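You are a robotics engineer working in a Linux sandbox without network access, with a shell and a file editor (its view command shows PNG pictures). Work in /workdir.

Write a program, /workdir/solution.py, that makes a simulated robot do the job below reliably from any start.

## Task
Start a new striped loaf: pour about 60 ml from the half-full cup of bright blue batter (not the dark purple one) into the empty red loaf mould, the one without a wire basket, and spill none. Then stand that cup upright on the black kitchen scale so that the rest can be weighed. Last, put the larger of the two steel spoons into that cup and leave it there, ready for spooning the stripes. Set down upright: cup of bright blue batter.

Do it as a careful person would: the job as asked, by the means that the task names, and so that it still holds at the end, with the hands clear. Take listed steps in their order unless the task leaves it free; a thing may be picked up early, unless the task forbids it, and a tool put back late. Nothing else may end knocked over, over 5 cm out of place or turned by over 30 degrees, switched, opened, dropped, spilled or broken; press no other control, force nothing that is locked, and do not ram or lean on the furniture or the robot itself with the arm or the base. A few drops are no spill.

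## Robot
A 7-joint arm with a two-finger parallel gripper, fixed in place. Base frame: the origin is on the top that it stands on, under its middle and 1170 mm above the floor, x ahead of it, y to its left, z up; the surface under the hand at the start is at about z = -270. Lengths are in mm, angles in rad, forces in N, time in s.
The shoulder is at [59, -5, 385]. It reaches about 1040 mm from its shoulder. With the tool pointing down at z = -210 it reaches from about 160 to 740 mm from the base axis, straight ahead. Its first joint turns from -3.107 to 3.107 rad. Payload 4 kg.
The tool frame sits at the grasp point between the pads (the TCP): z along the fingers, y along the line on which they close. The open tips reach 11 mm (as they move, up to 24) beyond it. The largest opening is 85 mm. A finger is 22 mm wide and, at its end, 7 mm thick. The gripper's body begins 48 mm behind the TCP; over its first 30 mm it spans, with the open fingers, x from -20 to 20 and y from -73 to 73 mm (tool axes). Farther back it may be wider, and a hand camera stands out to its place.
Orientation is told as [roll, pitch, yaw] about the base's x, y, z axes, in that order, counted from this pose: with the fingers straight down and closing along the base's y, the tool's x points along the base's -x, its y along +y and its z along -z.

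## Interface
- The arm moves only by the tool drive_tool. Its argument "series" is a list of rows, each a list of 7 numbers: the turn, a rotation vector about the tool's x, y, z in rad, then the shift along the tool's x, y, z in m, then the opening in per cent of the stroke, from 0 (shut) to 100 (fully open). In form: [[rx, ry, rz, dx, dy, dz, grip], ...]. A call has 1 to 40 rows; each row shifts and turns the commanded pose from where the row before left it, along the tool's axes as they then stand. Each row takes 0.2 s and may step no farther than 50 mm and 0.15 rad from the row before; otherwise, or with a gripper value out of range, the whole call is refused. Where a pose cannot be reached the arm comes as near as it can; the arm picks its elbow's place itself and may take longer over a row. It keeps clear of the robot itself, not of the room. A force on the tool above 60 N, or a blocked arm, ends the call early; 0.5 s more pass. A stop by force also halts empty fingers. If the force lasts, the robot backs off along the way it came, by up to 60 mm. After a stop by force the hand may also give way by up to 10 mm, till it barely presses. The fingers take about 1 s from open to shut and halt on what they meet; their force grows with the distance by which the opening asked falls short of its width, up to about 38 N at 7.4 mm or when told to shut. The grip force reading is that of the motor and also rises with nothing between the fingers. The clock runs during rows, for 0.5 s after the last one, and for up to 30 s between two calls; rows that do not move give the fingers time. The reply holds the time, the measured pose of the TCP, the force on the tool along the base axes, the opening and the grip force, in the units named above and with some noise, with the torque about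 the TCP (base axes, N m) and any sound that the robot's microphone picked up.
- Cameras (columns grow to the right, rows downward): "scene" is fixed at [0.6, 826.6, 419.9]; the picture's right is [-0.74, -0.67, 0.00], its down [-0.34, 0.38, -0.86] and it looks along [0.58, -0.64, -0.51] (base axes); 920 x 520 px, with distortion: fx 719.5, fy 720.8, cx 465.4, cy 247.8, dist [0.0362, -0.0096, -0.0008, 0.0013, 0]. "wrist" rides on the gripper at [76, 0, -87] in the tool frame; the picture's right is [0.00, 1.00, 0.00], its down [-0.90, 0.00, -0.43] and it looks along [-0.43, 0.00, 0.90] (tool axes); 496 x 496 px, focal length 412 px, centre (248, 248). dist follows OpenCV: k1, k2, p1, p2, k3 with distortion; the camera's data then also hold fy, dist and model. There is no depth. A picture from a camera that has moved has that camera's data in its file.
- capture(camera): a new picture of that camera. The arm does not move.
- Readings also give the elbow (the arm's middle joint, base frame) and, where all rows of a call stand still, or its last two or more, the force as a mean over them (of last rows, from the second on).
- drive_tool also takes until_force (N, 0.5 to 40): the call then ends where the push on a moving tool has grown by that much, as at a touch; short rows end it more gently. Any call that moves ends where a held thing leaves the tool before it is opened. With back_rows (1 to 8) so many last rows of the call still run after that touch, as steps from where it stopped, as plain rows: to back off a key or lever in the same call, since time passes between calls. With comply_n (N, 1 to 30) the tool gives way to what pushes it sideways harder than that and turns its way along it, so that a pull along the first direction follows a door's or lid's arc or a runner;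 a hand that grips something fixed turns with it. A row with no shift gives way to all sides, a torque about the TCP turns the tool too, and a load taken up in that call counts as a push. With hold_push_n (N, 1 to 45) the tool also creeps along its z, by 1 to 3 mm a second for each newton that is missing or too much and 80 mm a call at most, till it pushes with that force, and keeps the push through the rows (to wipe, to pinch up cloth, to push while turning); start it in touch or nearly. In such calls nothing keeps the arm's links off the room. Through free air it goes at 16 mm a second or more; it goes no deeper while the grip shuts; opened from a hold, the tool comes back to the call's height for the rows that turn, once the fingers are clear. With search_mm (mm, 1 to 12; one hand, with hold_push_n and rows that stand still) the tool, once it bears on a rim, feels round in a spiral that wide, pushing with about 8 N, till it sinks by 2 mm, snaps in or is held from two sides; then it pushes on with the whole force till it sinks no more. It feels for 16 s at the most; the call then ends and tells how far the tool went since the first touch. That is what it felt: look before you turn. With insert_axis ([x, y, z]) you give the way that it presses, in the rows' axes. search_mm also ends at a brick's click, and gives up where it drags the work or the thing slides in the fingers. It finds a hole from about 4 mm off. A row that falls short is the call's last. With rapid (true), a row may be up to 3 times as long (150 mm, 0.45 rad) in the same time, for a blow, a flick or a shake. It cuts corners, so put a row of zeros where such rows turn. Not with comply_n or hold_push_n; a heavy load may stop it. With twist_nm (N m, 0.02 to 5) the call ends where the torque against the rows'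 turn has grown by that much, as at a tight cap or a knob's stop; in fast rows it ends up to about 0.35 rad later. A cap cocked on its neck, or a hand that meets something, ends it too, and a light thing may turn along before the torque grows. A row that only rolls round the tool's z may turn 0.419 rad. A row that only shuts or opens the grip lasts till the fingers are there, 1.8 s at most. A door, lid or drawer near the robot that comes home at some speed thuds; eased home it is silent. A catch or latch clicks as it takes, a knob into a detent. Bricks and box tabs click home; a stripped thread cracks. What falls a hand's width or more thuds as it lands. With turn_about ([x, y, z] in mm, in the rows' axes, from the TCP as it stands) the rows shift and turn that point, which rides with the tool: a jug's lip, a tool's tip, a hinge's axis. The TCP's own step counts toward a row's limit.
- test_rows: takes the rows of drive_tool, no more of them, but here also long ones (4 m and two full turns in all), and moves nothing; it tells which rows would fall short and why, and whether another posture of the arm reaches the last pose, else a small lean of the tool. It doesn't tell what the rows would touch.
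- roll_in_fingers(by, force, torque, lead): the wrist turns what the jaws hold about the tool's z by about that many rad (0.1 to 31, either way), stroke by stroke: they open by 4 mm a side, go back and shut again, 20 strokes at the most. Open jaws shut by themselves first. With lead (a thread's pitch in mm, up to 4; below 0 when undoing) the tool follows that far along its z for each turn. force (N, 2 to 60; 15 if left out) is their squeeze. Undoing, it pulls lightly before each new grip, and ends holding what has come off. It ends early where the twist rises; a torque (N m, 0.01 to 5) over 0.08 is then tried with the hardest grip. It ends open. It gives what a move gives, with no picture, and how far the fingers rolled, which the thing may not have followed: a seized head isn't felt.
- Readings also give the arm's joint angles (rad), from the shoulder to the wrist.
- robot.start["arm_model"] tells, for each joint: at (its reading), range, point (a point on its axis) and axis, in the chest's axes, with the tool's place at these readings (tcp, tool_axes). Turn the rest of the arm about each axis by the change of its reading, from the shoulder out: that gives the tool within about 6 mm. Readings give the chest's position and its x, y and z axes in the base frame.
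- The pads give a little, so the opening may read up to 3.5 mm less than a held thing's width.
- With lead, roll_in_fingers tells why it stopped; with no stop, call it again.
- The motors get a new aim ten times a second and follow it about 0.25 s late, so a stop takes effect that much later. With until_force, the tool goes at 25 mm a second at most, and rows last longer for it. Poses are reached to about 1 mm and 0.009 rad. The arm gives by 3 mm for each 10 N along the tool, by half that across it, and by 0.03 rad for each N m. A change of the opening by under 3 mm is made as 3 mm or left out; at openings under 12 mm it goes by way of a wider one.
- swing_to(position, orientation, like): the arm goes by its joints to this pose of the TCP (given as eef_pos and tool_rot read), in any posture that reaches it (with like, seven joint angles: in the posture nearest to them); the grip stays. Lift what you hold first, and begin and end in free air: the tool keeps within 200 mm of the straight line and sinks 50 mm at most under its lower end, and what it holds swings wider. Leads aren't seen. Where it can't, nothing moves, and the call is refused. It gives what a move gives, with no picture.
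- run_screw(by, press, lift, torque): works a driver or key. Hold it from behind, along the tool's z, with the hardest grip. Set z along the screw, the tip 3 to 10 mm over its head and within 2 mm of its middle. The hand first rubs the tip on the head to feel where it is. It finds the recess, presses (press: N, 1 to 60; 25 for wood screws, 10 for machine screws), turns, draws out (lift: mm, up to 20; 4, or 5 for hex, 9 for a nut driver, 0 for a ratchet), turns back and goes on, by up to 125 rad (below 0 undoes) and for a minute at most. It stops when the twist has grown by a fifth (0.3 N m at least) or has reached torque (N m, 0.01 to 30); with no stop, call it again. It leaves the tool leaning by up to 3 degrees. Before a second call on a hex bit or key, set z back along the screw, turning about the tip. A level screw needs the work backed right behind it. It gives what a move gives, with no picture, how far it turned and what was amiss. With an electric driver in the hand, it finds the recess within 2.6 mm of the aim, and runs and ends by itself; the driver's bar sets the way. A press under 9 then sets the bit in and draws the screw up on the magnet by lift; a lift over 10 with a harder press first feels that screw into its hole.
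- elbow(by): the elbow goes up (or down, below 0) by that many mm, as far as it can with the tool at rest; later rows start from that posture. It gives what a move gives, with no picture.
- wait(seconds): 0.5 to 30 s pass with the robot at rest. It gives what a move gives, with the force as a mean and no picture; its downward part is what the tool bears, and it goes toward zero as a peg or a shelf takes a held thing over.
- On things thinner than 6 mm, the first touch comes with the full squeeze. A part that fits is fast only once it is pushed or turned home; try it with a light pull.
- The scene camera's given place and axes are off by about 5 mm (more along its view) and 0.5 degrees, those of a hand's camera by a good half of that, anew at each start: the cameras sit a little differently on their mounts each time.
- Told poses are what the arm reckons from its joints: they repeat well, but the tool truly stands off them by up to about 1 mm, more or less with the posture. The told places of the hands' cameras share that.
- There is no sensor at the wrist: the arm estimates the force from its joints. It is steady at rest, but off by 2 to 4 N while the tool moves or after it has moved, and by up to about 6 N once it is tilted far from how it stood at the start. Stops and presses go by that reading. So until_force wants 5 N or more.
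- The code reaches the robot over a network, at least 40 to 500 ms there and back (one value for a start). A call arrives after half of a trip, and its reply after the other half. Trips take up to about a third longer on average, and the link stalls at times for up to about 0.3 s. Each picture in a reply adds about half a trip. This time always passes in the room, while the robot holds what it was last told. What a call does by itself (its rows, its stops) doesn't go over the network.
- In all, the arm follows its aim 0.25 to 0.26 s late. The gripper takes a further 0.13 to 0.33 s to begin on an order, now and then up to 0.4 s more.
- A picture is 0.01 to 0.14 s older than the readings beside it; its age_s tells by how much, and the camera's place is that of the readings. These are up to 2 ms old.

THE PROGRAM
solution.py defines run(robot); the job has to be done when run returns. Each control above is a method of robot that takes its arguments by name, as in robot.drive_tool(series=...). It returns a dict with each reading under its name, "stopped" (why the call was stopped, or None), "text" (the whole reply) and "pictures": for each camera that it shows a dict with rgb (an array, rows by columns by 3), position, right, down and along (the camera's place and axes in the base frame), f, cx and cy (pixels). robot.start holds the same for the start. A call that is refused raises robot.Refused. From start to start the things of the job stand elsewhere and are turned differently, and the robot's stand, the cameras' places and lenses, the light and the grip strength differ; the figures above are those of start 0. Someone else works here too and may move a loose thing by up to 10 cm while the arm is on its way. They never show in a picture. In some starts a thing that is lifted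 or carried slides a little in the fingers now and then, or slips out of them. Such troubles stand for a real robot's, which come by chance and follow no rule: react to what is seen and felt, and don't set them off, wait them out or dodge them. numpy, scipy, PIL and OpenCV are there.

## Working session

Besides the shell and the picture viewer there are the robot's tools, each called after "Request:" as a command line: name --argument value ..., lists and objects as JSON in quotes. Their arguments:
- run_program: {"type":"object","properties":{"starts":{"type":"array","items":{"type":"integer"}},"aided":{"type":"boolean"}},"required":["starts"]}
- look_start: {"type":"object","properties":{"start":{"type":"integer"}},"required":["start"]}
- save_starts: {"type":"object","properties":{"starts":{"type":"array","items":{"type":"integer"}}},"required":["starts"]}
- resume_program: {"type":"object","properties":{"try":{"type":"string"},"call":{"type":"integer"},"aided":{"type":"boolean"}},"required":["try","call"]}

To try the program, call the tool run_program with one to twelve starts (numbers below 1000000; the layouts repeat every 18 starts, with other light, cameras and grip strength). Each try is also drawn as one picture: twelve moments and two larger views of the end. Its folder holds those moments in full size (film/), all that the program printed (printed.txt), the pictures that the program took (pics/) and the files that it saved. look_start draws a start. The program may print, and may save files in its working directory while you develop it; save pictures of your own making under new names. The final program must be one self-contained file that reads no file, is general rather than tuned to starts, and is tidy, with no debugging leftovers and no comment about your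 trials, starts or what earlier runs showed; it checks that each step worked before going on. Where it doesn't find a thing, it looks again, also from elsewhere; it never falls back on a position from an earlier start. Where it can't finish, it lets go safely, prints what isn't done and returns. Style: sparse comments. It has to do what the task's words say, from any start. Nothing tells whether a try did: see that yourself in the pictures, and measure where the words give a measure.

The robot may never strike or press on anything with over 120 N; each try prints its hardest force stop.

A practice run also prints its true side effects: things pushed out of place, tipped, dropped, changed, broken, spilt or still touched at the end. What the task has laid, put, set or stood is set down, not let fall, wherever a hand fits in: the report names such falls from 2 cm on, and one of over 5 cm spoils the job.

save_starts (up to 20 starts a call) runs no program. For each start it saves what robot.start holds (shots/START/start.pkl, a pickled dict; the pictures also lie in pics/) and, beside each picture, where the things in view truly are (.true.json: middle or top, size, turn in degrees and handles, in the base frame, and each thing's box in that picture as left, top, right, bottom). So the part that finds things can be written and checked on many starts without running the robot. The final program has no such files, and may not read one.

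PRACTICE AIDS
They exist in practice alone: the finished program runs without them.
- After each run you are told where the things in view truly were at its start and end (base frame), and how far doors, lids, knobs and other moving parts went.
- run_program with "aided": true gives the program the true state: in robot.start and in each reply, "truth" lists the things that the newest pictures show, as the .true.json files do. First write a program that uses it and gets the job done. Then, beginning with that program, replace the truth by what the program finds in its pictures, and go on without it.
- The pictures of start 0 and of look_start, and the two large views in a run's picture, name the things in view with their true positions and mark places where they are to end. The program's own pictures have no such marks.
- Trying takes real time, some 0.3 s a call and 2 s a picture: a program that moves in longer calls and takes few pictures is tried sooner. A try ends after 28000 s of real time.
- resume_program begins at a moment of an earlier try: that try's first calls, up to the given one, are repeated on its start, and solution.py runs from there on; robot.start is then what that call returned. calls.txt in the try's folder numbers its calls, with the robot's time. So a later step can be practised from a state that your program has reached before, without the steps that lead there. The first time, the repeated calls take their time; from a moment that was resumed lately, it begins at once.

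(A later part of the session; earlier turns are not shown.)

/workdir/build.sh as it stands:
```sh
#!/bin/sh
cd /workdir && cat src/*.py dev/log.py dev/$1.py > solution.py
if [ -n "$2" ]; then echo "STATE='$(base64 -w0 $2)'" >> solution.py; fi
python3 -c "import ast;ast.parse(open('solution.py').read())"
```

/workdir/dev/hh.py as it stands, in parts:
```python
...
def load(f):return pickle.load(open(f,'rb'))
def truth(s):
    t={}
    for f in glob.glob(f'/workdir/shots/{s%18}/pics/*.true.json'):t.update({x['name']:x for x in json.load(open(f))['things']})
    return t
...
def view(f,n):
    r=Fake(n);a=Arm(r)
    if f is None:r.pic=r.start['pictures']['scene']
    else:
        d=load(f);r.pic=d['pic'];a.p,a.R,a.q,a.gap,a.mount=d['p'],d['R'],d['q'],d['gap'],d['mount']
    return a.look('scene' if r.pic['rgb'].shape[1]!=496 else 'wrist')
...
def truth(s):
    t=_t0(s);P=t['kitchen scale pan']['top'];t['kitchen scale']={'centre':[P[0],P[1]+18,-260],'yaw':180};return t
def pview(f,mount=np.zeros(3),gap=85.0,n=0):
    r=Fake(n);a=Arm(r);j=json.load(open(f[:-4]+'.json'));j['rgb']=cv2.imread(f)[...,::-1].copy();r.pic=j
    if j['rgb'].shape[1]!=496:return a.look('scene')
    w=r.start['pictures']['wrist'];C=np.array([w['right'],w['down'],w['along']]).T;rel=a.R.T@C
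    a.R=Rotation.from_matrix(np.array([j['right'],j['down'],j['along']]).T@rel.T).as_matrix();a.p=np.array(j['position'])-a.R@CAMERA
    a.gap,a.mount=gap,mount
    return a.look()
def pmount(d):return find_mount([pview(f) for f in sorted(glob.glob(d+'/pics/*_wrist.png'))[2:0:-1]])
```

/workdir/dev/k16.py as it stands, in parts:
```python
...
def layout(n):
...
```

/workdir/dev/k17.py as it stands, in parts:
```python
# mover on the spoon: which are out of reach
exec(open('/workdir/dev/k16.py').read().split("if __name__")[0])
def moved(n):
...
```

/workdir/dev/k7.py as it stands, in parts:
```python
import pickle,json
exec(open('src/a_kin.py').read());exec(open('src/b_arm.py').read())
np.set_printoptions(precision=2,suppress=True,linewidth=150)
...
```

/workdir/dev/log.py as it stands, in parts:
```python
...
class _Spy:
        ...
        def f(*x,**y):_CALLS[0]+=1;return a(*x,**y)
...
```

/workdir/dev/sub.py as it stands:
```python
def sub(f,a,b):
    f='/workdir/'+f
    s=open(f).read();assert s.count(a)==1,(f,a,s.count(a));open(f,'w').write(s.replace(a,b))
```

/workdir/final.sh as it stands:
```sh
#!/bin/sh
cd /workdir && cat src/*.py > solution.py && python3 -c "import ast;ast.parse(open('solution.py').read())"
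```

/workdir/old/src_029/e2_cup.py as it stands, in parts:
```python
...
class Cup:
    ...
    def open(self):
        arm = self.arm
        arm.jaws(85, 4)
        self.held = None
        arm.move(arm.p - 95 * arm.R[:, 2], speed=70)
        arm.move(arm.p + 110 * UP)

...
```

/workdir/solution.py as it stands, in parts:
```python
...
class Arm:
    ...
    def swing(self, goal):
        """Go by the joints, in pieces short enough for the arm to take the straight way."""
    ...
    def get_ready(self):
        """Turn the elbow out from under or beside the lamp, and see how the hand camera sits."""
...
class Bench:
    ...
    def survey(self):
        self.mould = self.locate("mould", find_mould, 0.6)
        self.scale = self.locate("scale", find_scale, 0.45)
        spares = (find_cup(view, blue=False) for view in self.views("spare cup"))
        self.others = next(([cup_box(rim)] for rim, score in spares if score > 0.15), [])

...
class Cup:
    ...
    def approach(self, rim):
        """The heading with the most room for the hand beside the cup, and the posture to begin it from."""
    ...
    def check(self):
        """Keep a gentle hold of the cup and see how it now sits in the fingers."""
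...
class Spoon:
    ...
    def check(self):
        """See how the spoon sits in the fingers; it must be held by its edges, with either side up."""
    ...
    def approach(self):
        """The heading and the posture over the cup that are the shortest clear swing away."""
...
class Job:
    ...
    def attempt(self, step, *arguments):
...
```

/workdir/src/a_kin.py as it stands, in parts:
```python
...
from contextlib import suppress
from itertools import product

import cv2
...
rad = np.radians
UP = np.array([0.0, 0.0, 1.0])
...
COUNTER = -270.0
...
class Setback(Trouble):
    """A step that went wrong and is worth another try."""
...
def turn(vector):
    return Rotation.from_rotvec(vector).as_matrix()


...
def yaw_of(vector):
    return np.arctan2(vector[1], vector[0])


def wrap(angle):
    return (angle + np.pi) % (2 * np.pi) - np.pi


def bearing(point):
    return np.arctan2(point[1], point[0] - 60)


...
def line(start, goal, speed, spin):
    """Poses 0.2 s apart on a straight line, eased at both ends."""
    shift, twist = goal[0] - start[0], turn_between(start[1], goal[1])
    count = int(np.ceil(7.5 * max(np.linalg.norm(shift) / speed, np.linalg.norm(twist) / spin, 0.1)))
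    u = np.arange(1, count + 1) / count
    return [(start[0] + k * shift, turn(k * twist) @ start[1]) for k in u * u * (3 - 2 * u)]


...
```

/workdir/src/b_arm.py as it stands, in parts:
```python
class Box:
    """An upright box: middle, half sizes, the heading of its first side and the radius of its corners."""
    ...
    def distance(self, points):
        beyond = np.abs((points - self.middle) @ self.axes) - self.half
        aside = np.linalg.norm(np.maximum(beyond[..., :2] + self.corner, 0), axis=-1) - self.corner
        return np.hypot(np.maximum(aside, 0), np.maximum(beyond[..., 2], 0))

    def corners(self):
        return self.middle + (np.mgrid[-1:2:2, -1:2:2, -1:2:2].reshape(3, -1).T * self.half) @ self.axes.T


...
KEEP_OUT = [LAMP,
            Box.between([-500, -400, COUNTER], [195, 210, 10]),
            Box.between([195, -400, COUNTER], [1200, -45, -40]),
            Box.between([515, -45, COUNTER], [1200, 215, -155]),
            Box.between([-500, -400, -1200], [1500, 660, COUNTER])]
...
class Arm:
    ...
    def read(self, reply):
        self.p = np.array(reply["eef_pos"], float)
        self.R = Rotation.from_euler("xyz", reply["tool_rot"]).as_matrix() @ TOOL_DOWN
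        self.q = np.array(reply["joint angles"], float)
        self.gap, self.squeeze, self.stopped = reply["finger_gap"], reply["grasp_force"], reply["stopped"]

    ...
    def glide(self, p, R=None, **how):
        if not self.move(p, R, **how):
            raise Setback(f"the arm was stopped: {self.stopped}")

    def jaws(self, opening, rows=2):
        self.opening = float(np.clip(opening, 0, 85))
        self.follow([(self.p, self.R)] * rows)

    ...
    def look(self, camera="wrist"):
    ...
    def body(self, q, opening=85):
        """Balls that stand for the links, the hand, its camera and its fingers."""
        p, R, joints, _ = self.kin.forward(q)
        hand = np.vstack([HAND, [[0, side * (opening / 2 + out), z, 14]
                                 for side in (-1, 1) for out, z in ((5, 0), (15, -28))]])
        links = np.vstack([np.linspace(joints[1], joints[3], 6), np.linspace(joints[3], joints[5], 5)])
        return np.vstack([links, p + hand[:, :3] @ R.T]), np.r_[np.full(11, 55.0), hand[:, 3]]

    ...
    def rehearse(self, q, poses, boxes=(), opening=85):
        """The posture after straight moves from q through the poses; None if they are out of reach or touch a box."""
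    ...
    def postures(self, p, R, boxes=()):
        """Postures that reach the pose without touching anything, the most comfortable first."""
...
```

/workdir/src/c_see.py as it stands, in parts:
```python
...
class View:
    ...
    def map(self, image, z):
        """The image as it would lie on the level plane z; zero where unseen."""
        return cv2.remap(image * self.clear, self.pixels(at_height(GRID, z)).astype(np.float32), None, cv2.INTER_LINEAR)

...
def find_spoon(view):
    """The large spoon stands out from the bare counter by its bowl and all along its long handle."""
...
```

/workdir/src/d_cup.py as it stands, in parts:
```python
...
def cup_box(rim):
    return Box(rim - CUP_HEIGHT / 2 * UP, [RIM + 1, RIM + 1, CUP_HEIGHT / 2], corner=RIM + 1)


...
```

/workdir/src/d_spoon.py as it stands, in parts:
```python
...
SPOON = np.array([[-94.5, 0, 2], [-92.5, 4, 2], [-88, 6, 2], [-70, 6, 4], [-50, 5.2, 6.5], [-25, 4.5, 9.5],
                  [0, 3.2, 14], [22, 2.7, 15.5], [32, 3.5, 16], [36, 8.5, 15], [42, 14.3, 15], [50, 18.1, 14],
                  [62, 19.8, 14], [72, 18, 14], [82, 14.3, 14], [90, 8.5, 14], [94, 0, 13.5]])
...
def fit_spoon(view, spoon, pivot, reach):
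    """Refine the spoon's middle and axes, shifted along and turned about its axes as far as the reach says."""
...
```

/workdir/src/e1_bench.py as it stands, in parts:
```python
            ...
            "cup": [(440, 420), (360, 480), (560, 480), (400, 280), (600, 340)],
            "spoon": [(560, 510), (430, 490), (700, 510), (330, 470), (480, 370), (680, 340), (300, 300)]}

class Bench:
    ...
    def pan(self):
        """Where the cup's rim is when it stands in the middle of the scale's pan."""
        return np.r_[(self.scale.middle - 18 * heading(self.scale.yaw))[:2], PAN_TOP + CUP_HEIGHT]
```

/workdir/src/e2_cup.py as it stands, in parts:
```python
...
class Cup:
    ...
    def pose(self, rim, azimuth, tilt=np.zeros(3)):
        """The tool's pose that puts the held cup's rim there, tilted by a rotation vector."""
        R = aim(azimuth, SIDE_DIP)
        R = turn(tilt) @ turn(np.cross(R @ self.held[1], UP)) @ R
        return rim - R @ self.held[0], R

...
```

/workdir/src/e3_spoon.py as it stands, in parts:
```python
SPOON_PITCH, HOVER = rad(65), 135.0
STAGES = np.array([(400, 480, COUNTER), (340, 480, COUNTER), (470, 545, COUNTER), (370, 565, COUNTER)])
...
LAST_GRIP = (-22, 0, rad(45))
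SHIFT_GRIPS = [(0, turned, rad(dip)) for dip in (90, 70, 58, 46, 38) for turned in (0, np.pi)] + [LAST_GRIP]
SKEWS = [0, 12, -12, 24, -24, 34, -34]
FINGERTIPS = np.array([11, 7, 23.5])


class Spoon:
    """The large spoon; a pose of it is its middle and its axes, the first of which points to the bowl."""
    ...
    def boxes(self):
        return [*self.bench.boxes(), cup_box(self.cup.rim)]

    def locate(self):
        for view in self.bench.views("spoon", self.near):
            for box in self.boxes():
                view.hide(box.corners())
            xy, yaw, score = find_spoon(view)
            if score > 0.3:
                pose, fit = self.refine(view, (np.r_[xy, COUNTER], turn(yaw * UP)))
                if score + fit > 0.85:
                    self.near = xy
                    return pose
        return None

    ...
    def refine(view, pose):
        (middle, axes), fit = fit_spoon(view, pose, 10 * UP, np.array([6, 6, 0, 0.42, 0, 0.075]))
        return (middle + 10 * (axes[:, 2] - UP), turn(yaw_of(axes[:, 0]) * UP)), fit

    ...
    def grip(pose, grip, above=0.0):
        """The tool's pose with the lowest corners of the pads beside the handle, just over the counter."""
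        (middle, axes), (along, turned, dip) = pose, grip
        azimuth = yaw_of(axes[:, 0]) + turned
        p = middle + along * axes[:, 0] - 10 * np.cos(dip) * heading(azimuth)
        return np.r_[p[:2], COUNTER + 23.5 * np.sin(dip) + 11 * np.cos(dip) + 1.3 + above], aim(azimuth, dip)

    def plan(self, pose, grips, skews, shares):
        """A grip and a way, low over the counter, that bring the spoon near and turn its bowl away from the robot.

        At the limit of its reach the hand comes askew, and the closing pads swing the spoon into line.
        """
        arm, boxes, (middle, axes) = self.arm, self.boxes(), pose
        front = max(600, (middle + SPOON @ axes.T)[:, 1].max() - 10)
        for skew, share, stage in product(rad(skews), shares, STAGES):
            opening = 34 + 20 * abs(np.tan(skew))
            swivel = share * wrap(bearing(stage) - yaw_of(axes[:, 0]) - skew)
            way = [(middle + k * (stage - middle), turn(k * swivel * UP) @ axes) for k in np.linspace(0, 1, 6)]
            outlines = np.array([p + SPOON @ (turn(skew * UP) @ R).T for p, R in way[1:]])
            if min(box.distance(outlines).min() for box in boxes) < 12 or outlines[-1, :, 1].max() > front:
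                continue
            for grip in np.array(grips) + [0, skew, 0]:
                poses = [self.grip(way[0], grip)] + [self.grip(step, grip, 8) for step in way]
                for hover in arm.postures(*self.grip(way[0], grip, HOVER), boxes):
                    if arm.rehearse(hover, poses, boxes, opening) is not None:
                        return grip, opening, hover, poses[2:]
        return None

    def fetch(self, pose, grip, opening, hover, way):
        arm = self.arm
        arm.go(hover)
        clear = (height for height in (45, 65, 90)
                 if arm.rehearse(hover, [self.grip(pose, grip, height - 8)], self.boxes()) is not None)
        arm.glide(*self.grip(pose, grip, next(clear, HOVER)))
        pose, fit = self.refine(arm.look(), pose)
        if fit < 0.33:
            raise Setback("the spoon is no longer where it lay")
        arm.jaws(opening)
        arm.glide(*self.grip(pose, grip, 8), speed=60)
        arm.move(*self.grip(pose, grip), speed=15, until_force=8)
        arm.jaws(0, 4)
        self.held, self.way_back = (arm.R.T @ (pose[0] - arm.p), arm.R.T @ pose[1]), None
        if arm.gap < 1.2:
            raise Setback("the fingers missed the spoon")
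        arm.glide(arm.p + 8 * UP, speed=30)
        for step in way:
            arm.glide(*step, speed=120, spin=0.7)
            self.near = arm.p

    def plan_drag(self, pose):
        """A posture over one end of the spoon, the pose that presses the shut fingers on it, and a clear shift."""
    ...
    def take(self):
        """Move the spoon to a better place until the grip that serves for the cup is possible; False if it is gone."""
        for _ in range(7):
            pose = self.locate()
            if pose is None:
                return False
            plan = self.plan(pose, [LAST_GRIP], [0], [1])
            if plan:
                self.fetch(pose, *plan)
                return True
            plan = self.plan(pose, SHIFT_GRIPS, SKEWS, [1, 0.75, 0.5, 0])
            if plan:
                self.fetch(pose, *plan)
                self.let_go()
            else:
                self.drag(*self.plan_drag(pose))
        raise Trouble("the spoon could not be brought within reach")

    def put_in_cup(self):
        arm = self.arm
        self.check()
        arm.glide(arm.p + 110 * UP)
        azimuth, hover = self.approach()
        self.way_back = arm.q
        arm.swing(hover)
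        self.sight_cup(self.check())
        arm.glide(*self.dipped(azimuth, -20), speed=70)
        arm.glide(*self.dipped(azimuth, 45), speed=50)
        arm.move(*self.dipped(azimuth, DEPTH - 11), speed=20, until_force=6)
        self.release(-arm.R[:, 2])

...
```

```bash
cd /workdir && ls -la dev/hov.pkl && cat > dev/hov2.py <<'E'
exec(open('/workdir/dev/hh.py').read())
from multiprocessing import Pool
R=[r for r in load('dev/hov.pkl') if r[4]>.3]
def get(f,m):return view(f,0) if f.endswith('pkl') else pview(f,m)
def wide(w,pose):
    (m,A),f=fit_spoon(w,pose,10*UP,np.array([105,3,0,0,0,.04]))
    return (m-pose[0])@pose[1][:,0],f
def one(r):
    b,m,p0,p1,f1=r;w=get(b,m);t=time.process_time();d,f=wide(w,p1)
    return b[5:30],f1,d,f,time.process_time()-t
with Pool(4) as P:O=P.map(one,R)
print('time',np.mean([o[4] for o in O]),'n',len(O))
print(np.sort([o[2] for o in O]).round(0))
for o in O:
    if abs(o[2])>5:print(o[0],np.round(o[1:4],2))
E
timeout 570 python3 dev/hov2.py
```

```text
-rw-r--r-- 1 agent agent 50082 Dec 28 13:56 dev/hov.pkl
time 0.319855962317757 n 107
[-34. -19. -14. -13.  -9.  -7.  -5.  -5.  -5.  -4.  -4.  -4.  -3.  -2.  -2.  -2.  -2.  -2.  -1.  -1.  -1.  -1.  -1.  -0.  -0.  -0.  -0.  -0.  -0.  -0.  -0.  -0.  -0.
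  -0.  -0.  -0.  -0.  -0.  -0.  -0.  -0.  -0.  -0.  -0.  -0.  -0.  -0.   0.   0.   0.   0.   0.   0.   0.   0.   0.   0.   0.   0.   0.   0.   0.   0.   0.   0.   0.
   0.   0.   0.   0.   0.   0.   0.   0.   1.   1.   1.   1.   1.   1.   1.   1.   1.   1.   1.   1.   2.   2.   2.   2.   2.   3.   3.   3.   4.   4.   4.   5.   5.
   7.   7.   9.   9.  11.  15.  18.  40.]
026_start54/25_take.fetch [0.67 6.98 0.69]
026_start69/32_take.fetch [  0.47 -14.28   0.44]
026_start70/25_take.fetch [ 0.57 11.37  0.6 ]
028_start58/27_take.fetch [  0.68 -19.3    0.53]
028_start60/26_take.fetch [  0.56 -13.29   0.51]
028_start60/28_take.fetch [ 0.59 -8.55  0.45]
030_start108/pics/105_wri [0.66 8.8  0.59]
030_start108/pics/176_wri [ 0.6  39.83  0.5 ]
030_start111/pics/198_wri [0.55 5.28 0.51]
030_start111/pics/342_wri [ 0.38 -7.46  0.37]
030_start111/pics/403_wri [ 0.53 -5.18  0.55]
030_start114/pics/105_wri [ 0.53 14.77  0.54]
039_start127/pics/126_wri [ 0.72 17.85  0.52]
039_start131/pics/137_wri [0.6  8.6  0.59]
043_start126/23_take.fetc [  0.4  -34.47   0.44]
043_start126/27_take.fetc [0.57 6.64 0.48]
```

```bash
cd /workdir && cat > dev/hov2.py <<'E'
exec(open('/workdir/dev/hh.py').read())
from multiprocessing import Pool
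R=[r for r in load('dev/hov.pkl') if r[4]>.3]
def get(f,m):return view(f,0) if f.endswith('pkl') else pview(f,m)
def test(w,pose):
    a,fa=Spoon.refine(w,pose)
    g,_=fit_spoon(w,pose,10*UP,np.array([105,6,0,0,0,.04]))
    b,fb=Spoon.refine(w,g)
    return fa,fb,np.linalg.norm(b[0]-a[0]),a
def one(i):
    b,m,p0,p1,f1=R[i];w=get(b,m);t=time.process_time();rng=np.random.default_rng(i)
    real=test(w,p0)[:3];t=time.process_time()-t
    sh=np.array([rng.choice([-1,1])*rng.uniform(15,100),rng.uniform(-7,7),0])
    fa,fb,d,a=test(w,(p1[0]+p1[1]@sh,p1[1]))
    return b[5:30],real,(sh[0],fa,fb,d,np.linalg.norm(a[0]-p1[0])),t
with Pool(4) as P:O=P.map(one,range(len(R)))
pickle.dump(O,open('dev/hov2.pkl','wb'))
print('time',np.mean([o[3] for o in O]))
print('real: other fit over 6 mm away')
for o in O:
    if o[1][2]>6:print(o[0],np.round(o[1],2))
S=np.array([o[2] for o in O]);acc=S[S[:,1]>.33]
print('shifted: accepted by old check',len(acc),'of',len(S));print(acc[np.argsort(acc[:,2]-acc[:,1])][:25])
E
timeout 575 python3 dev/hov2.py
```

```text
time 1.8393724678224297
real: other fit over 6 mm away
026_start54/25_take.fetch [ 0.67  0.68 11.93]
026_start69/32_take.fetch [0.47 0.52 8.11]
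026_start70/25_take.fetch [ 0.57  0.6  11.4 ]
028_start58/27_take.fetch [ 0.68  0.52 14.79]
030_start108/pics/105_wri [ 0.66  0.63 19.45]
030_start108/pics/176_wri [ 0.6   0.51 45.37]
030_start111/pics/198_wri [0.55 0.53 6.36]
030_start111/pics/227_wri [ 0.44  0.41 16.17]
030_start111/pics/280_wri [0.42 0.42 6.97]
030_start111/pics/312_wri [ 0.44  0.45 11.31]
030_start111/pics/430_wri [0.4  0.41 8.6 ]
030_start114/pics/105_wri [ 0.53  0.53 12.11]
030_start114/pics/130_wri [ 0.63  0.48 11.81]
037_start119/pics/149_wri [ 0.64  0.52 10.36]
039_start127/pics/156_wri [ 0.57  0.42 10.26]
043_start126/23_take.fetc [ 0.4   0.57 23.14]
shifted: accepted by old check 43 of 107
[[ 34.92   0.5    0.51   6.74  38.85]
 [ 54.2    0.51   0.52  72.37  57.61]
 [-21.45   0.44   0.48  23.44  23.45]
 [-36.23   0.37   0.44  30.38  30.39]
 [ 15.57   0.58   0.66  11.66  11.67]
 [ 32.65   0.35   0.46  30.2   26.72]
 [ 28.02   0.54   0.67  22.48  22.31]
 [ 21.56   0.52   0.65  15.29  15.29]
 [ 92.79   0.41   0.56  81.67  89.17]
 [ 15.03   0.46   0.61  10.44  10.45]
 [ 90.22   0.38   0.53  29.18  84.5 ]
 [-17.31   0.43   0.59  13.07  13.16]
 [ 16.57   0.45   0.62   9.49   9.92]
 [ 28.68   0.36   0.53  24.71  25.3 ]
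 [-21.09   0.37   0.56  14.14  14.6 ]
 [-54.81   0.38   0.58  58.03  58.24]
 [ 18.79   0.46   0.66  13.05  13.34]
 [-16.44   0.46   0.65  10.33  10.33]
 [ 18.43   0.45   0.65  11.76  11.79]
 [ 37.93   0.47   0.69  23.84  30.85]
 [ 73.83   0.42   0.64  67.81  67.77]
 [ 18.72   0.42   0.64  11.29  11.4 ]
 [ 80.27   0.35   0.57  83.63  81.78]
 [ 31.94   0.44   0.66  32.95  31.15]
 [ 51.61   0.39   0.62  46.42  45.62]]
```

```bash
cd /workdir && python3 - <<'E'
exec(open('dev/sub.py').read())
sub('src/e3_spoon.py','''    def fetch(self, pose, grip, opening, hover, way):
''','''    def sight(self, pose):
        """The spoon's pose from close by. Pushed along its length it still fits fairly well, so that is tried too."""
        view = self.arm.look()
        pushed = fit_spoon(view, pose, 10 * UP, np.array([105, 6, 0, 0, 0, 0.04]))[0]
        here, there = self.refine(view, pose), self.refine(view, pushed)
        found, fit = there if there[1] > here[1] + 0.04 else here
        if fit < 0.33 or np.linalg.norm(found[0] - pose[0]) > 22:
            raise Setback("the spoon is no longer where it lay")
        return found

    def fetch(self, pose, grip, opening, hover, way):
''')
sub('src/e3_spoon.py','''        pose, fit = self.refine(arm.look(), pose)
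        if fit < 0.33:
            raise Setback("the spoon is no longer where it lay")
        arm.jaws(opening)
''','''        pose = self.sight(pose)
        arm.jaws(opening)
''')
sub('src/e3_spoon.py','''        if arm.gap < 1.2:
            raise Setback("the fingers missed the spoon")
''','''        if not 1.2 < arm.gap < 14:
            raise Setback("the fingers missed the spoon's handle")
''')
sub('src/e3_spoon.py','DEPTH - 11','DEPTH - 8')
E
./final.sh
cat > dev/t2.py <<'E'
exec(open('/workdir/dev/hh.py').read())
R=[r for r in load('dev/hov.pkl') if r[4]>.3]
print('prior to close-up distance',np.sort([np.linalg.norm(r[2][0]-r[3][0]) for r in R]).round(0)[-25:])
print([(r[0][5:30],round(np.linalg.norm(r[2][0]-r[3][0]))) for r in R if np.linalg.norm(r[2][0]-r[3][0])>12])
d='runs/039_start134';m=pmount(d);P=np.array(truth(134)['kitchen scale pan']['top'])
for f in sorted(glob.glob(d+'/pics/*_wrist.png'))[-10:]:
    o=f[-13:]
    for hide in (1,0):
        v=pview(f,m);v.hide(cup_box(P+[0,0,99]).corners())
        if hide:v.hide(Box([P[0],P[1]+18,-260.5],[110,85,9.5],rad(90)).corners())
        xy,yaw,s=find_spoon(v);p,ft=Spoon.refine(v,(np.r_[xy,COUNTER],turn(yaw*UP)));o+=f' | {xy} {np.degrees(yaw):.0f} {s:.2f} {ft:.2f}'
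    print(o)
E
python3 dev/t2.py
```

```text
prior to close-up distance [3. 3. 3. 3. 3. 3. 3. 3. 3. 3. 4. 4. 4. 4. 4. 4. 5. 5. 5. 5. 6. 6. 7. 7. 7.]
[]
160_wrist.png | [274. 304.] -86 0.27 0.25 | [236. 242.] 149 0.50 0.40
163_wrist.png | [270. 310.] -90 0.26 0.18 | [272. 310.] -89 0.26 0.25
165_wrist.png | [632. 484.] -176 0.24 0.09 | [632. 484.] -176 0.24 0.09
167_wrist.png | [622. 326.] -33 0.16 0.30 | [458. 264.] -88 0.17 0.42
171_wrist.png | [670. 678.] -4 0.25 0.17 | [670. 678.] -4 0.25 0.17
174_wrist.png | [274. 308.] -86 0.32 0.22 | [272. 308.] -87 0.31 0.21
177_wrist.png | [678. 504.] -176 0.21 0.08 | [356. 356.] -176 0.30 0.26
181_wrist.png | [696. 502.] -180 0.29 0.13 | [696. 502.] -180 0.29 0.13
186_wrist.png | [272. 302.] -87 0.30 0.25 | [250. 234.] 149 0.55 0.55
188_wrist.png | [274. 304.] -86 0.31 0.24 | [236. 242.] 149 0.50 0.37
```

```bash
cd /workdir && cat > dev/fp.py <<'E'
exec(open('/workdir/dev/hh.py').read())
from multiprocessing import Pool
def one(d):
    s=int(d.split('start')[1]);T=truth(s);P=np.array(T['kitchen scale pan']['top']);M=T['empty loaf mould']
    m=pmount(d);sc=sorted(glob.glob(d+'/pics/*_scene.png'));out=[]
    fs=[f for f in sorted(glob.glob(d+'/pics/*_wrist.png')) if f>sc[4]]
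    fs=[f for f in fs if json.load(open(f[:-4]+'.json'))['position'][2]>60 and json.load(open(f[:-4]+'.json'))['along'][2]<-.8][:-2]
    for f in fs[:5]:
        v=pview(f,m)
        for b in (cup_box(P+[0,0,99]),Box([*M['centre'][:2],-222.5],[154,52,47.5],rad(M['yaw'])),cup_box(np.r_[P[:2]+[-245,98],-171])):v.hide(b.corners())
        for k in range(2):
            xy,yaw,sco=find_spoon(v);p,ft=Spoon.refine(v,(np.r_[xy,COUNTER],turn(yaw*UP)))
            out.append((f[5:27],k,*(xy-P[:2]),np.degrees(yaw),sco,ft))
            if sco>.3 and sco+ft>.85 and xy[1]-P[1]>180:v.hide(Box([*xy,-261],[105,28,12],yaw).corners())
            else:break
    return out
with Pool(4) as Q:R=sum(Q.map(one,sorted(glob.glob('runs/037*')+glob.glob('runs/039*'))),[])
near=[r for r in R if r[3]<180]
print(len(R),len(near))
for r in sorted(near,key=lambda r:-r[5]-r[6])[:14]:print(r[0],r[1],np.round(r[2:],2))
E
timeout 570 python3 dev/fp.py; cat dev/k16.py | head -40
```

```text
72 32
039_start134/pics/160_ 0 [-132.      8.    149.      0.45    0.41]
037_start124/pics/097_ 1 [ 80.    38.   -89.     0.28   0.44]
039_start135/pics/095_ 0 [-142.     28.    -87.      0.37    0.26]
039_start134/pics/125_ 1 [  8.   126.    -1.     0.28   0.34]
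039_start132/pics/095_ 0 [-146.     72.     92.      0.35    0.24]
039_start134/pics/096_ 0 [-144.     52.    -88.      0.39    0.2 ]
037_start121/pics/154_ 0 [-144.     74.     92.      0.35    0.24]
037_start123/pics/097_ 0 [-144.     66.     92.      0.33    0.25]
037_start121/pics/093_ 0 [-144.     74.     92.      0.35    0.23]
037_start125/pics/094_ 0 [-142.     70.     92.      0.34    0.24]
037_start122/pics/097_ 0 [-146.     66.     92.      0.36    0.22]
039_start132/pics/112_ 0 [-146.     72.     92.      0.34    0.23]
037_start122/pics/124_ 0 [-146.     68.     92.      0.35    0.22]
039_start127/pics/115_ 0 [-144.     34.    -88.      0.39    0.18]
# random layouts: plan everything offline
exec(open('/workdir/dev/hh.py').read())
from multiprocessing import Pool
PL=[]
def note(*a):PL.append(a)
def layout(n):
    rng=np.random.default_rng(n);s=n%18;r=Fake(s);r.pic=r.start['pictures']['scene'];j=Job(r);t=truth(s);b=j.bench
    o=np.array(t['kitchen scale pan']['top'][:2])-[420,182]
    b.scale=Box([420+o[0],200+o[1],-260.5],[110,85,9.5],np.pi/2);b.others=[cup_box(np.array([175+o[0],280+o[1],-171]))]
    basket=Box([752+o[0],135+o[1],-213],[185,59,57],rad(11))
    m=t['empty loaf mould'];sp=t['spoon'];c=t['cup of blue batter']['centre']
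    mould=Box([*m['centre'][:2],-222.5],[154,52,47.5],rad(m['yaw']));rim=np.r_[c[:2],-171.];spoon=np.r_[sp['centre'][:2],COUNTER],turn(rad(sp['yaw'])*UP)
    edge=lambda B:np.vstack([np.linspace(B.corners()[a],B.corners()[c],20) for a,c in((0,2),(2,6),(6,4),(4,0))])+10*UP
    while n>=18:
        mould=Box([rng.uniform(670,760)+o[0],rng.uniform(290,400)+o[1],-222.5],[154,52,47.5],rad(rng.uniform(-20,20)))
        rim=np.r_[rng.uniform([365,365],[510,420])+o,-171.]
        spoon=np.r_[rng.uniform([390,430],[715,570])+o*[1,.4],COUNTER],turn(rng.uniform(0,6.28)*UP)
        pts=spoon[0]+SPOON@spoon[1].T
        if basket.distance(edge(mould)).min()>8 and b.scale.distance(edge(mould)).min()>15 and min(x.distance(rim-85*UP) for x in(mould,b.scale))>65 and min(x.distance(pts).min() for x in(mould,b.scale,cup_box(rim)))>30 and pts[:,1].max()<665+o[1]:break
    b.mould=mould;j.cup.rim=rim;j.sp=spoon
    j.arm.q=j.arm.hub(np.r_[0,0,0,0,-.9,-1.2,.2])
    return j
def sim_cup(j):
    C,a,b=j.cup,j.arm,j.bench;rim=C.rim
    az,hover=C.approach(rim);p,R=C.grip(rim,az);C.held=R.T@(rim-p),R.T@UP
    q=a.rehearse(hover,[C.grip(rim,az,100),(p,R)]);room=a.clearance(q,b.boxes())
    worst=9
    for t in (0,30,50,70,85,95,99):
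        qs=a.postures(*C.pour_pose(rad(t)),[b.mould])
        if not qs:return f'no pour posture {t}'
        worst=min(worst,max(a.kin.margin(x) for x in qs))
    az2=C.approach(b.pan())[0];C.rim=b.pan()
    return f'ok room {room:3.0f} pourmargin {worst:.2f}'
def sim(j,sp):
    S=j.spoon;a=j.arm
    for k in range(7):
        pl=S.plan(sp,[LAST_GRIP],[0],[1])
        if pl:
            q=a.rehearse(pl[2],[S.grip(sp,LAST_GRIP)]+pl[3]+[(pl[3][-1][0]+110*UP,pl[3][-1][1])],opening=34);a.q=q
            p,R=S.grip(sp,LAST_GRIP);S.held=R.T@(sp[0]-p),R.T@sp[1]
```

```bash
cd /workdir && python3 - <<'E'
exec(open('dev/sub.py').read())
sub('src/e3_spoon.py','''            for box in self.boxes():
                view.hide(box.corners())
''','''            for box in (self.bench.mould, cup_box(self.cup.rim), *self.bench.others):
                view.hide(box.corners())
''')
E
cat > dev/k18.py <<'E'
src=open('/workdir/dev/k16.py').read();exec(src[:src.index('def sim_cup')])
def one(n):
    j=layout(n%18);S=j.spoon;b=j.bench;j.cup.rim=b.pan();P=b.pan();rng=np.random.default_rng(n)
    while True:
        sp=np.r_[P[:2]+rng.uniform([-260,-10],[60,230]),COUNTER],turn(rng.uniform(0,6.28)*UP);pts=sp[0]+SPOON@sp[1].T
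        if n==0:j=layout(8);S=j.spoon;b=j.bench;j.cup.rim=P=b.pan();sp=np.array([248,234,COUNTER]),turn(rad(152)*UP);break
        if min(x.distance(pts).min() for x in(b.mould,cup_box(P),b.others[0],KEEP_OUT[1]))>1 and b.scale.distance(sp[0]+10*UP)>0 and b.scale.distance(pts).min()<50:break
    t=time.time();pl=S.plan(sp,[LAST_GRIP],[0],[1]);how='last'
    if not pl:pl=S.plan(sp,SHIFT_GRIPS,SKEWS,[1,.75,.5,0]);how='shift'
    if not pl:
        try:S.plan_drag(sp);how='drag'
        except Trouble:how='NONE'
    return f'{n} {(sp[0]-P)[:2].round()} yaw {np.degrees(yaw_of(sp[1][:,0])):.0f} mid {b.scale.distance(sp[0]+10*UP):.0f} near {b.scale.distance(sp[0]+SPOON@sp[1].T).min():.0f} {how} {np.round(pl[0],2) if pl else ""} {time.time()-t:.0f}s'
with Pool(4) as Q:
    for o in Q.imap(one,range(32)):print(o,flush=True)
E
timeout 570 python3 dev/k18.py
```

```text
0 [-122.    2.] yaw 152 mid 37 near 0 NONE  17s
1 [-154.  179.] yaw 109 mid 86 near 39 shift [0.   0.   1.57] 0s
2 [-176.   62.] yaw -67 mid 91 near 46 NONE  8s
3 [-107.   28.] yaw -96 mid 22 near 7 NONE  8s
4 [-122.  179.] yaw -6 mid 63 near 42 shift [0.   0.   1.57] 0s
5 [ -2. 184.] yaw -175 mid 56 near 30 shift [0.   0.   1.57] 0s
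6 [-88.  72.] yaw 133 mid 3 near 0 drag  0s
7 [-60. 205.] yaw -81 mid 77 near 0 shift [0.   0.   1.57] 0s
8 [-155.  227.] yaw 115 mid 121 near 34 last [-22.     0.     0.79] 0s
9 [-11. 162.] yaw -31 mid 34 near 0 last [-22.     0.     0.79] 0s
10 [-40. 192.] yaw 153 mid 64 near 19 last [-22.     0.     0.79] 0s
11 [ -8. 151.] yaw -176 mid 23 near 0 drag  15s
12 [-115.  102.] yaw -26 mid 30 near 0 shift [0.   0.21 1.57] 0s
13 [ 17. 195.] yaw -68 mid 67 near 0 shift [0.   0.   1.57] 0s
14 [ 15. 144.] yaw -163 mid 16 near 0 drag  52s
15 [-38. 186.] yaw 124 mid 58 near 0 shift [0.   0.21 1.57] 0s
16 [ 20. 195.] yaw 16 mid 67 near 41 last [-22.     0.     0.79] 0s
17 [-123.  137.] yaw -95 mid 39 near 24 shift [ 0.   -0.42  1.57] 0s
18 [-132.  162.] yaw 101 mid 58 near 29 last [-22.     0.     0.79] 0s
19 [-125.  212.] yaw 99 mid 93 near 26 shift [0.   0.   1.57] 0s
20 [-93.  88.] yaw 26 mid 8 near 0 shift [ 0.   -0.42  1.01] 1s
21 [-10. 135.] yaw -105 mid 7 near 0 drag  39s
22 [-143.   38.] yaw 32 mid 58 near 0 shift [0.   0.   1.57] 0s
23 [-38. 144.] yaw 46 mid 16 near 0 drag  11s
24 [-154.   87.] yaw -153 mid 69 near 0 NONE  31s
25 [ 57. 179.] yaw 44 mid 51 near 0 shift [ 0.   -0.21  1.57] 0s
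26 [-103.   46.] yaw 24 mid 18 near 0 NONE  30s
27 [-156.  213.] yaw -76 mid 111 near 39 shift [0.   0.   1.57] 0s
28 [ 13. 202.] yaw -84 mid 74 near 0 shift [0.   0.   1.57] 0s
29 [ 54. 197.] yaw -133 mid 69 near 0 shift [0.   3.14 1.22] 0s
30 [-70. 178.] yaw -48 mid 50 near 0 last [-22.     0.     0.79] 0s
31 [-109.  153.] yaw 14 mid 34 near 33 shift [0.   0.   1.57] 0s
```

```bash
cd /workdir && python3 - <<'E'
exec(open('dev/sub.py').read())
sub('src/e3_spoon.py','for skew, share, stage in product(rad(skews), shares, STAGES):','for lift, skew, share, stage in product(LIFTS, rad(skews), shares, STAGES):')
sub('src/e3_spoon.py','''            outlines = np.array([p + SPOON @ (turn(skew * UP) @ R).T for p, R in way[1:]])
''','''            outlines = np.array([p + (lift - 8) * UP + SPOON @ (turn(skew * UP) @ R).T for p, R in way[1:]])
''')
sub('src/e3_spoon.py','[self.grip(step, grip, 8) for step in way]','[self.grip(step, grip, lift) for step in way]')
sub('src/e3_spoon.py','        arm.glide(arm.p + 8 * UP, speed=30)\n','        arm.glide(np.r_[arm.p[:2], way[0][0][2]], speed=30)\n')
sub('src/e3_spoon.py','SKEWS = [0, 12, -12, 24, -24, 34, -34]\n','SKEWS = [0, 12, -12, 24, -24, 34, -34]\nLIFTS = (8, 42)\n')
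sub('src/e1_bench.py','(680, 340), (300, 300)]}','(680, 340), (300, 300), (280, 220)]}')
E
sed -i 's/range(32)/[0,2,3,6,11,14,21,23,24,26,32,33,34,35,36,37]/' dev/k18.py; timeout 570 python3 dev/k18.py
```

```text
0 [-122.    2.] yaw 152 mid 37 near 0 NONE  19s
2 [-176.   62.] yaw -67 mid 91 near 46 shift [0.   3.56 1.22] 9s
3 [-107.   28.] yaw -96 mid 22 near 7 NONE  21s
6 [-88.  72.] yaw 133 mid 3 near 0 drag  16s
11 [ -8. 151.] yaw -176 mid 23 near 0 drag  40s
14 [ 15. 144.] yaw -163 mid 16 near 0 drag  61s
21 [-10. 135.] yaw -105 mid 7 near 0 shift [0.   0.21 1.01] 4s
23 [-38. 144.] yaw 46 mid 16 near 0 shift [0.   3.74 1.22] 28s
24 [-154.   87.] yaw -153 mid 69 near 0 shift [0.   0.42 1.22] 4s
26 [-103.   46.] yaw 24 mid 18 near 0 shift [ 0.   -0.21  1.22] 5s
32 [-157.  155.] yaw -10 mid 77 near 10 shift [0.   0.   1.57] 0s
33 [-118.  126.] yaw -33 mid 33 near 0 shift [0.   0.21 1.57] 0s
34 [ 49. 209.] yaw -116 mid 81 near 0 shift [0.   0.   1.22] 1s
35 [-115.  208.] yaw -68 mid 85 near 0 shift [0.   0.   1.57] 0s
36 [-131.  154.] yaw -176 mid 53 near 24 last [-22.     0.     0.79] 0s
37 [-35. 149.] yaw 25 mid 21 near 5 drag  32s
```

```bash
cd /workdir && cat > dev/k19.py <<'E'
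src=open('/workdir/dev/k16.py').read();exec(src[:src.index('def sim_cup')])
j=layout(8);S=j.spoon;a=j.arm;b=j.bench;j.cup.rim=P=b.pan();sp=np.array([248,234,COUNTER]),turn(rad(152)*UP);B=S.boxes()
names=['lamp','micro','back','basket','counter','mould','scale','spare','cup']
for g in SHIFT_GRIPS[:6]:
    hv=a.postures(*S.grip(sp,g,HOVER),B);raw=[q for sw in(.1,.3,.55,.85,-.2) for q in a.kin.postures(*S.grip(sp,g),sw)]
    print(np.round(g,2),len(hv),len(raw))
    for q in raw[:10:3]:
        pts,r=a.body(q,34);print('   ',q,{n:round((x.distance(pts)-r).min()) for n,x in zip(names,(*KEEP_OUT,*B)) if (x.distance(pts)-r).min()<10})
E
python3 dev/k19.py
```

```text
[0.   0.   1.57] 10 10
    [ 0.96  1.64  0.07  1.89  0.18 -0.4   1.52] {'micro': 10}
    [ 1.1   1.66  0.21  1.9  -2.67  0.46 -2.04] {'micro': 10}
    [ 1.45  1.79  0.56  1.9   0.83 -0.78  0.41] {'micro': 9}
    [ 0.76  1.66 -0.14  1.89  2.8   0.42 -0.92] {'micro': 10}
[0.   3.14 1.57] 10 10
    [ 0.96  1.64  0.07  1.89  0.18 -0.4  -1.62] {'micro': 10, 'cup': -10}
    [ 1.1   1.66  0.2   1.9  -2.67  0.46  1.11] {'micro': 10, 'cup': -10}
    [ 1.45  1.79  0.56  1.9   0.83 -0.78 -2.73] {'micro': 9, 'cup': -10}
    [ 0.76  1.65 -0.14  1.89  2.8   0.42  2.22] {'micro': 10, 'cup': -10}
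[0.   0.   1.22] 0 10
    [ 0.63  1.65  0.07  1.75  1.32 -0.4   0.75] {'micro': -3, 'cup': 3}
    [ 0.76  1.66  0.21  1.76 -1.84  0.57 -2.48] {'micro': -3, 'cup': 3}
    [ 1.1   1.79  0.58  1.77  1.18 -1.02  0.44] {'micro': -3, 'cup': 3}
    [ 0.44  1.66 -0.14  1.75 -1.98  0.15 -2.07] {'micro': -3, 'cup': 3}
[0.   3.14 1.22] 0 9
    [ 1.32  1.68  0.07  1.85 -0.75 -0.4  -1.12] {'micro': -12}
    [1.46 1.69 0.2  1.85 2.71 0.3  1.59] {'micro': -12}
    [ 1.81  1.82  0.54  1.86 -2.36  0.41  0.07] {'micro': -12}
[0.   0.   1.01] 9 9
    [ 0.49  1.7   0.07  1.59  1.89 -0.56  0.31] {'scale': 9, 'cup': -13}
    [ 0.61  1.71  0.22  1.59 -1.42  0.71 -2.76] {'scale': 9, 'cup': -13}
    [ 0.93  1.83  0.59  1.6   1.4  -1.16  0.37] {'scale': 9, 'cup': -13}
[0.   3.14 1.01] 0 10
    [ 1.51  1.73  0.07  1.74 -1.41 -0.44 -0.66] {'micro': -20}
    [1.64 1.74 0.2  1.74 1.68 0.27 2.42] {'micro': -20}
    [ 1.98  1.86  0.54  1.75  1.48 -0.2   2.34] {'micro': -20}
    [ 1.32  1.74 -0.13  1.73  1.8   0.69  2.58] {'micro': -20}
```

```bash
cd /workdir && python3 - <<'E'
exec(open('dev/sub.py').read())
s=open('src/e3_spoon.py').read()
a=s.index('    def plan(self');b=s.index('    def sight(self')
s=s[:a]+'''    def plan(self, pose, grips, lifts=(8,), skews=(0,), shares=(1,)):
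        """A grip and a way, as low as can be, that bring the spoon near and turn its bowl away from the robot.

        At the limit of its reach the hand comes askew, and the closing pads swing the spoon into line.
        """
        arm, boxes, (middle, axes) = self.arm, self.boxes(), pose
        front = max(600, (middle + SPOON @ axes.T)[:, 1].max() - 10)

        @cache
        def hovers(grip, opening):
            return [q for q in arm.postures(*self.grip(pose, grip, HOVER), boxes)
                    if arm.rehearse(q, [self.grip(pose, grip)], boxes, opening) is not None]

        for lift, skew, share, stage in product(lifts, rad(skews), shares, STAGES):
            opening = 34 + 20 * abs(np.tan(skew))
            swivel = share * wrap(bearing(stage) - yaw_of(axes[:, 0]) - skew)
            way = [(middle + k * (stage - middle), turn(k * swivel * UP) @ axes) for k in np.linspace(0, 1, 6)]
            outlines = np.array([p + (lift - 8) * UP + SPOON @ (turn(skew * UP) @ R).T for p, R in way[1:]])
            if min(box.distance(outlines).min() for box in boxes) < 12 or outlines[-1, :, 1].max() > front:
                continue
            for grip in ((along, turned + skew, dip) for along, turned, dip in grips):
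                poses = [self.grip(pose, grip)] + [self.grip(step, grip, lift) for step in way]
                for hover in hovers(grip, opening):
                    if arm.rehearse(hover, poses, boxes, opening) is not None:
                        return grip, opening, hover, poses[2:]
        return None

'''+s[b:]
open('src/e3_spoon.py','w').write(s)
sub('src/e3_spoon.py','SKEWS = [0, 12, -12, 24, -24, 34, -34]\nLIFTS = (8, 42)\n','LIFTS, SKEWS, SHARES = (8, 42, 135), (0, 12, -12, 24, -24, 34, -34), (1, 0.75, 0.5, 0)\n')
sub('src/e3_spoon.py','self.plan(pose, [LAST_GRIP], [0], [1])','self.plan(pose, [LAST_GRIP])')
sub('src/e3_spoon.py','self.plan(pose, SHIFT_GRIPS, SKEWS, [1, 0.75, 0.5, 0])','self.plan(pose, SHIFT_GRIPS, LIFTS, SKEWS, SHARES)')
sub('src/e3_spoon.py','> 22:','> 20:')
sub('src/a_kin.py','from itertools import product\n','from functools import cache\nfrom itertools import product\n')
import re
for f in('dev/k16.py','dev/k18.py'):
    t=open(f).read();t=t.replace('[LAST_GRIP],[0],[1]','[LAST_GRIP]');t=re.sub(r'SHIFT_GRIPS,SKEWS,\[[^]]*\]','SHIFT_GRIPS,LIFTS,SKEWS,SHARES',t);open(f,'w').write(t)
sub('dev/k18.py','''{np.round(pl[0],2) if pl else ""}''','''{(np.round(pl[0],2),round(pl[3][0][0][2])) if pl else ""}''')
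E
./final.sh; timeout 300 python3 dev/k18.py; tail -22 dev/k16.py
```

```text
0 [-122.    2.] yaw 152 mid 37 near 0 shift (array([ 0.  , -0.21,  1.22]), -108) 1s
2 [-176.   62.] yaw -67 mid 91 near 46 shift (array([0.  , 3.56, 1.22]), -201) 3s
3 [-107.   28.] yaw -96 mid 22 near 7 NONE  12s
6 [-88.  72.] yaw 133 mid 3 near 0 drag  4s
11 [ -8. 151.] yaw -176 mid 23 near 0 drag  4s
14 [ 15. 144.] yaw -163 mid 16 near 0 drag  31s
21 [-10. 135.] yaw -105 mid 7 near 0 shift (array([0.  , 0.21, 1.01]), -201) 1s
23 [-38. 144.] yaw 46 mid 16 near 0 shift (array([0.  , 3.74, 1.22]), -201) 5s
24 [-154.   87.] yaw -153 mid 69 near 0 shift (array([0.  , 0.42, 1.22]), -201) 4s
26 [-103.   46.] yaw 24 mid 18 near 0 shift (array([ 0.  , -0.21,  1.22]), -201) 1s
32 [-157.  155.] yaw -10 mid 77 near 10 shift (array([0.  , 0.  , 1.57]), -237) 0s
33 [-118.  126.] yaw -33 mid 33 near 0 shift (array([0.  , 0.21, 1.57]), -237) 0s
34 [ 49. 209.] yaw -116 mid 81 near 0 shift (array([0.  , 0.  , 1.22]), -235) 1s
35 [-115.  208.] yaw -68 mid 85 near 0 shift (array([0.  , 0.  , 1.57]), -237) 0s
36 [-131.  154.] yaw -176 mid 53 near 24 last (array([-22.  ,   0.  ,   0.79]), -236) 0s
37 [-35. 149.] yaw 25 mid 21 near 5 drag  2s
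def sim(j,sp):
    S=j.spoon;a=j.arm
    for k in range(7):
        pl=S.plan(sp,[LAST_GRIP])
        if pl:
            q=a.rehearse(pl[2],[S.grip(sp,LAST_GRIP)]+pl[3]+[(pl[3][-1][0]+110*UP,pl[3][-1][1])],opening=34);a.q=q
            p,R=S.grip(sp,LAST_GRIP);S.held=R.T@(sp[0]-p),R.T@sp[1]
            az,hv=S.approach()
            return f'ok {k} az {np.degrees(az-bearing(j.cup.rim)):.0f}'
        pl=S.plan(sp,SHIFT_GRIPS,LIFTS,SKEWS,SHARES)
        if not pl:
            d=S.plan_drag(sp);sp=sp[0]+d[2],sp[1];a.q=d[0];continue
        p,R=pl[3][-1];az=yaw_of(R[:,0]+R[:,2]*[1,1,0]);yw=az-np.pi*(pl[0][1]>2);sp=np.r_[(p+10*np.cos(pl[0][2])*heading(az)-pl[0][0]*heading(yw))[:2],COUNTER],turn(yw*UP);a.q=pl[2]
    return 'TOO MANY'
def one(n):
    j=layout(n);out=f'{n:3d} m{j.bench.mould.middle[:2].round()} {np.degrees(j.bench.mould.yaw):4.0f} c{j.cup.rim[:2].round()} s{j.sp[0][:2].round()} {np.degrees(yaw_of(j.sp[1][:,0])):4.0f}';t0=time.time();PL.clear()
    for f in(lambda:sim_cup(j),lambda:sim(j,j.sp)):
        try:out+=' | '+f()
        except Trouble as e:out+=' | TROUBLE '+str(e);j.cup.rim=j.bench.pan()
    return out+f' skew {PL[0][1] if PL else None} {time.time()-t0:.0f}s'
if __name__=='__main__':
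    for o in Pool(2).imap(one,range(int(sys.argv[1]),int(sys.argv[2]))):print(o,flush=True)
```

```bash
cd /workdir && cat > dev/e27.py <<'E'
_pic=Spoon.put_in_cup;_D=[]
def _pic2(self):
    a=self.arm
    if _D:return _pic(self)
    _D.append(1);self.check();a.glide(a.p+110*UP);az,hover=self.approach();self.way_back=a.q
    k=0.55+0.4*np.random.default_rng(int(abs(a.mount.sum())*1e4)).random()
    a.swing(a.q+k*(hover-a.q));a.jaws(20,6);a.jaws(0,4);print('dropped at',round(k,2),a.p.round())
    raise Setback('dropped')
Spoon.put_in_cup=_pic2
def run(robot):
    j=Job(robot);j.arm.get_ready();j.bench.survey();j.attempt(j.weigh)
    try:j.attempt(j.put_spoon);print('Done')
    except Trouble as e:print('Trouble',e)
E
./build.sh e27; (timeout 1500 python3 dev/k16.py 0 48 > /tmp/k16.txt 2>&1 &)
```

```text
(no output)
```

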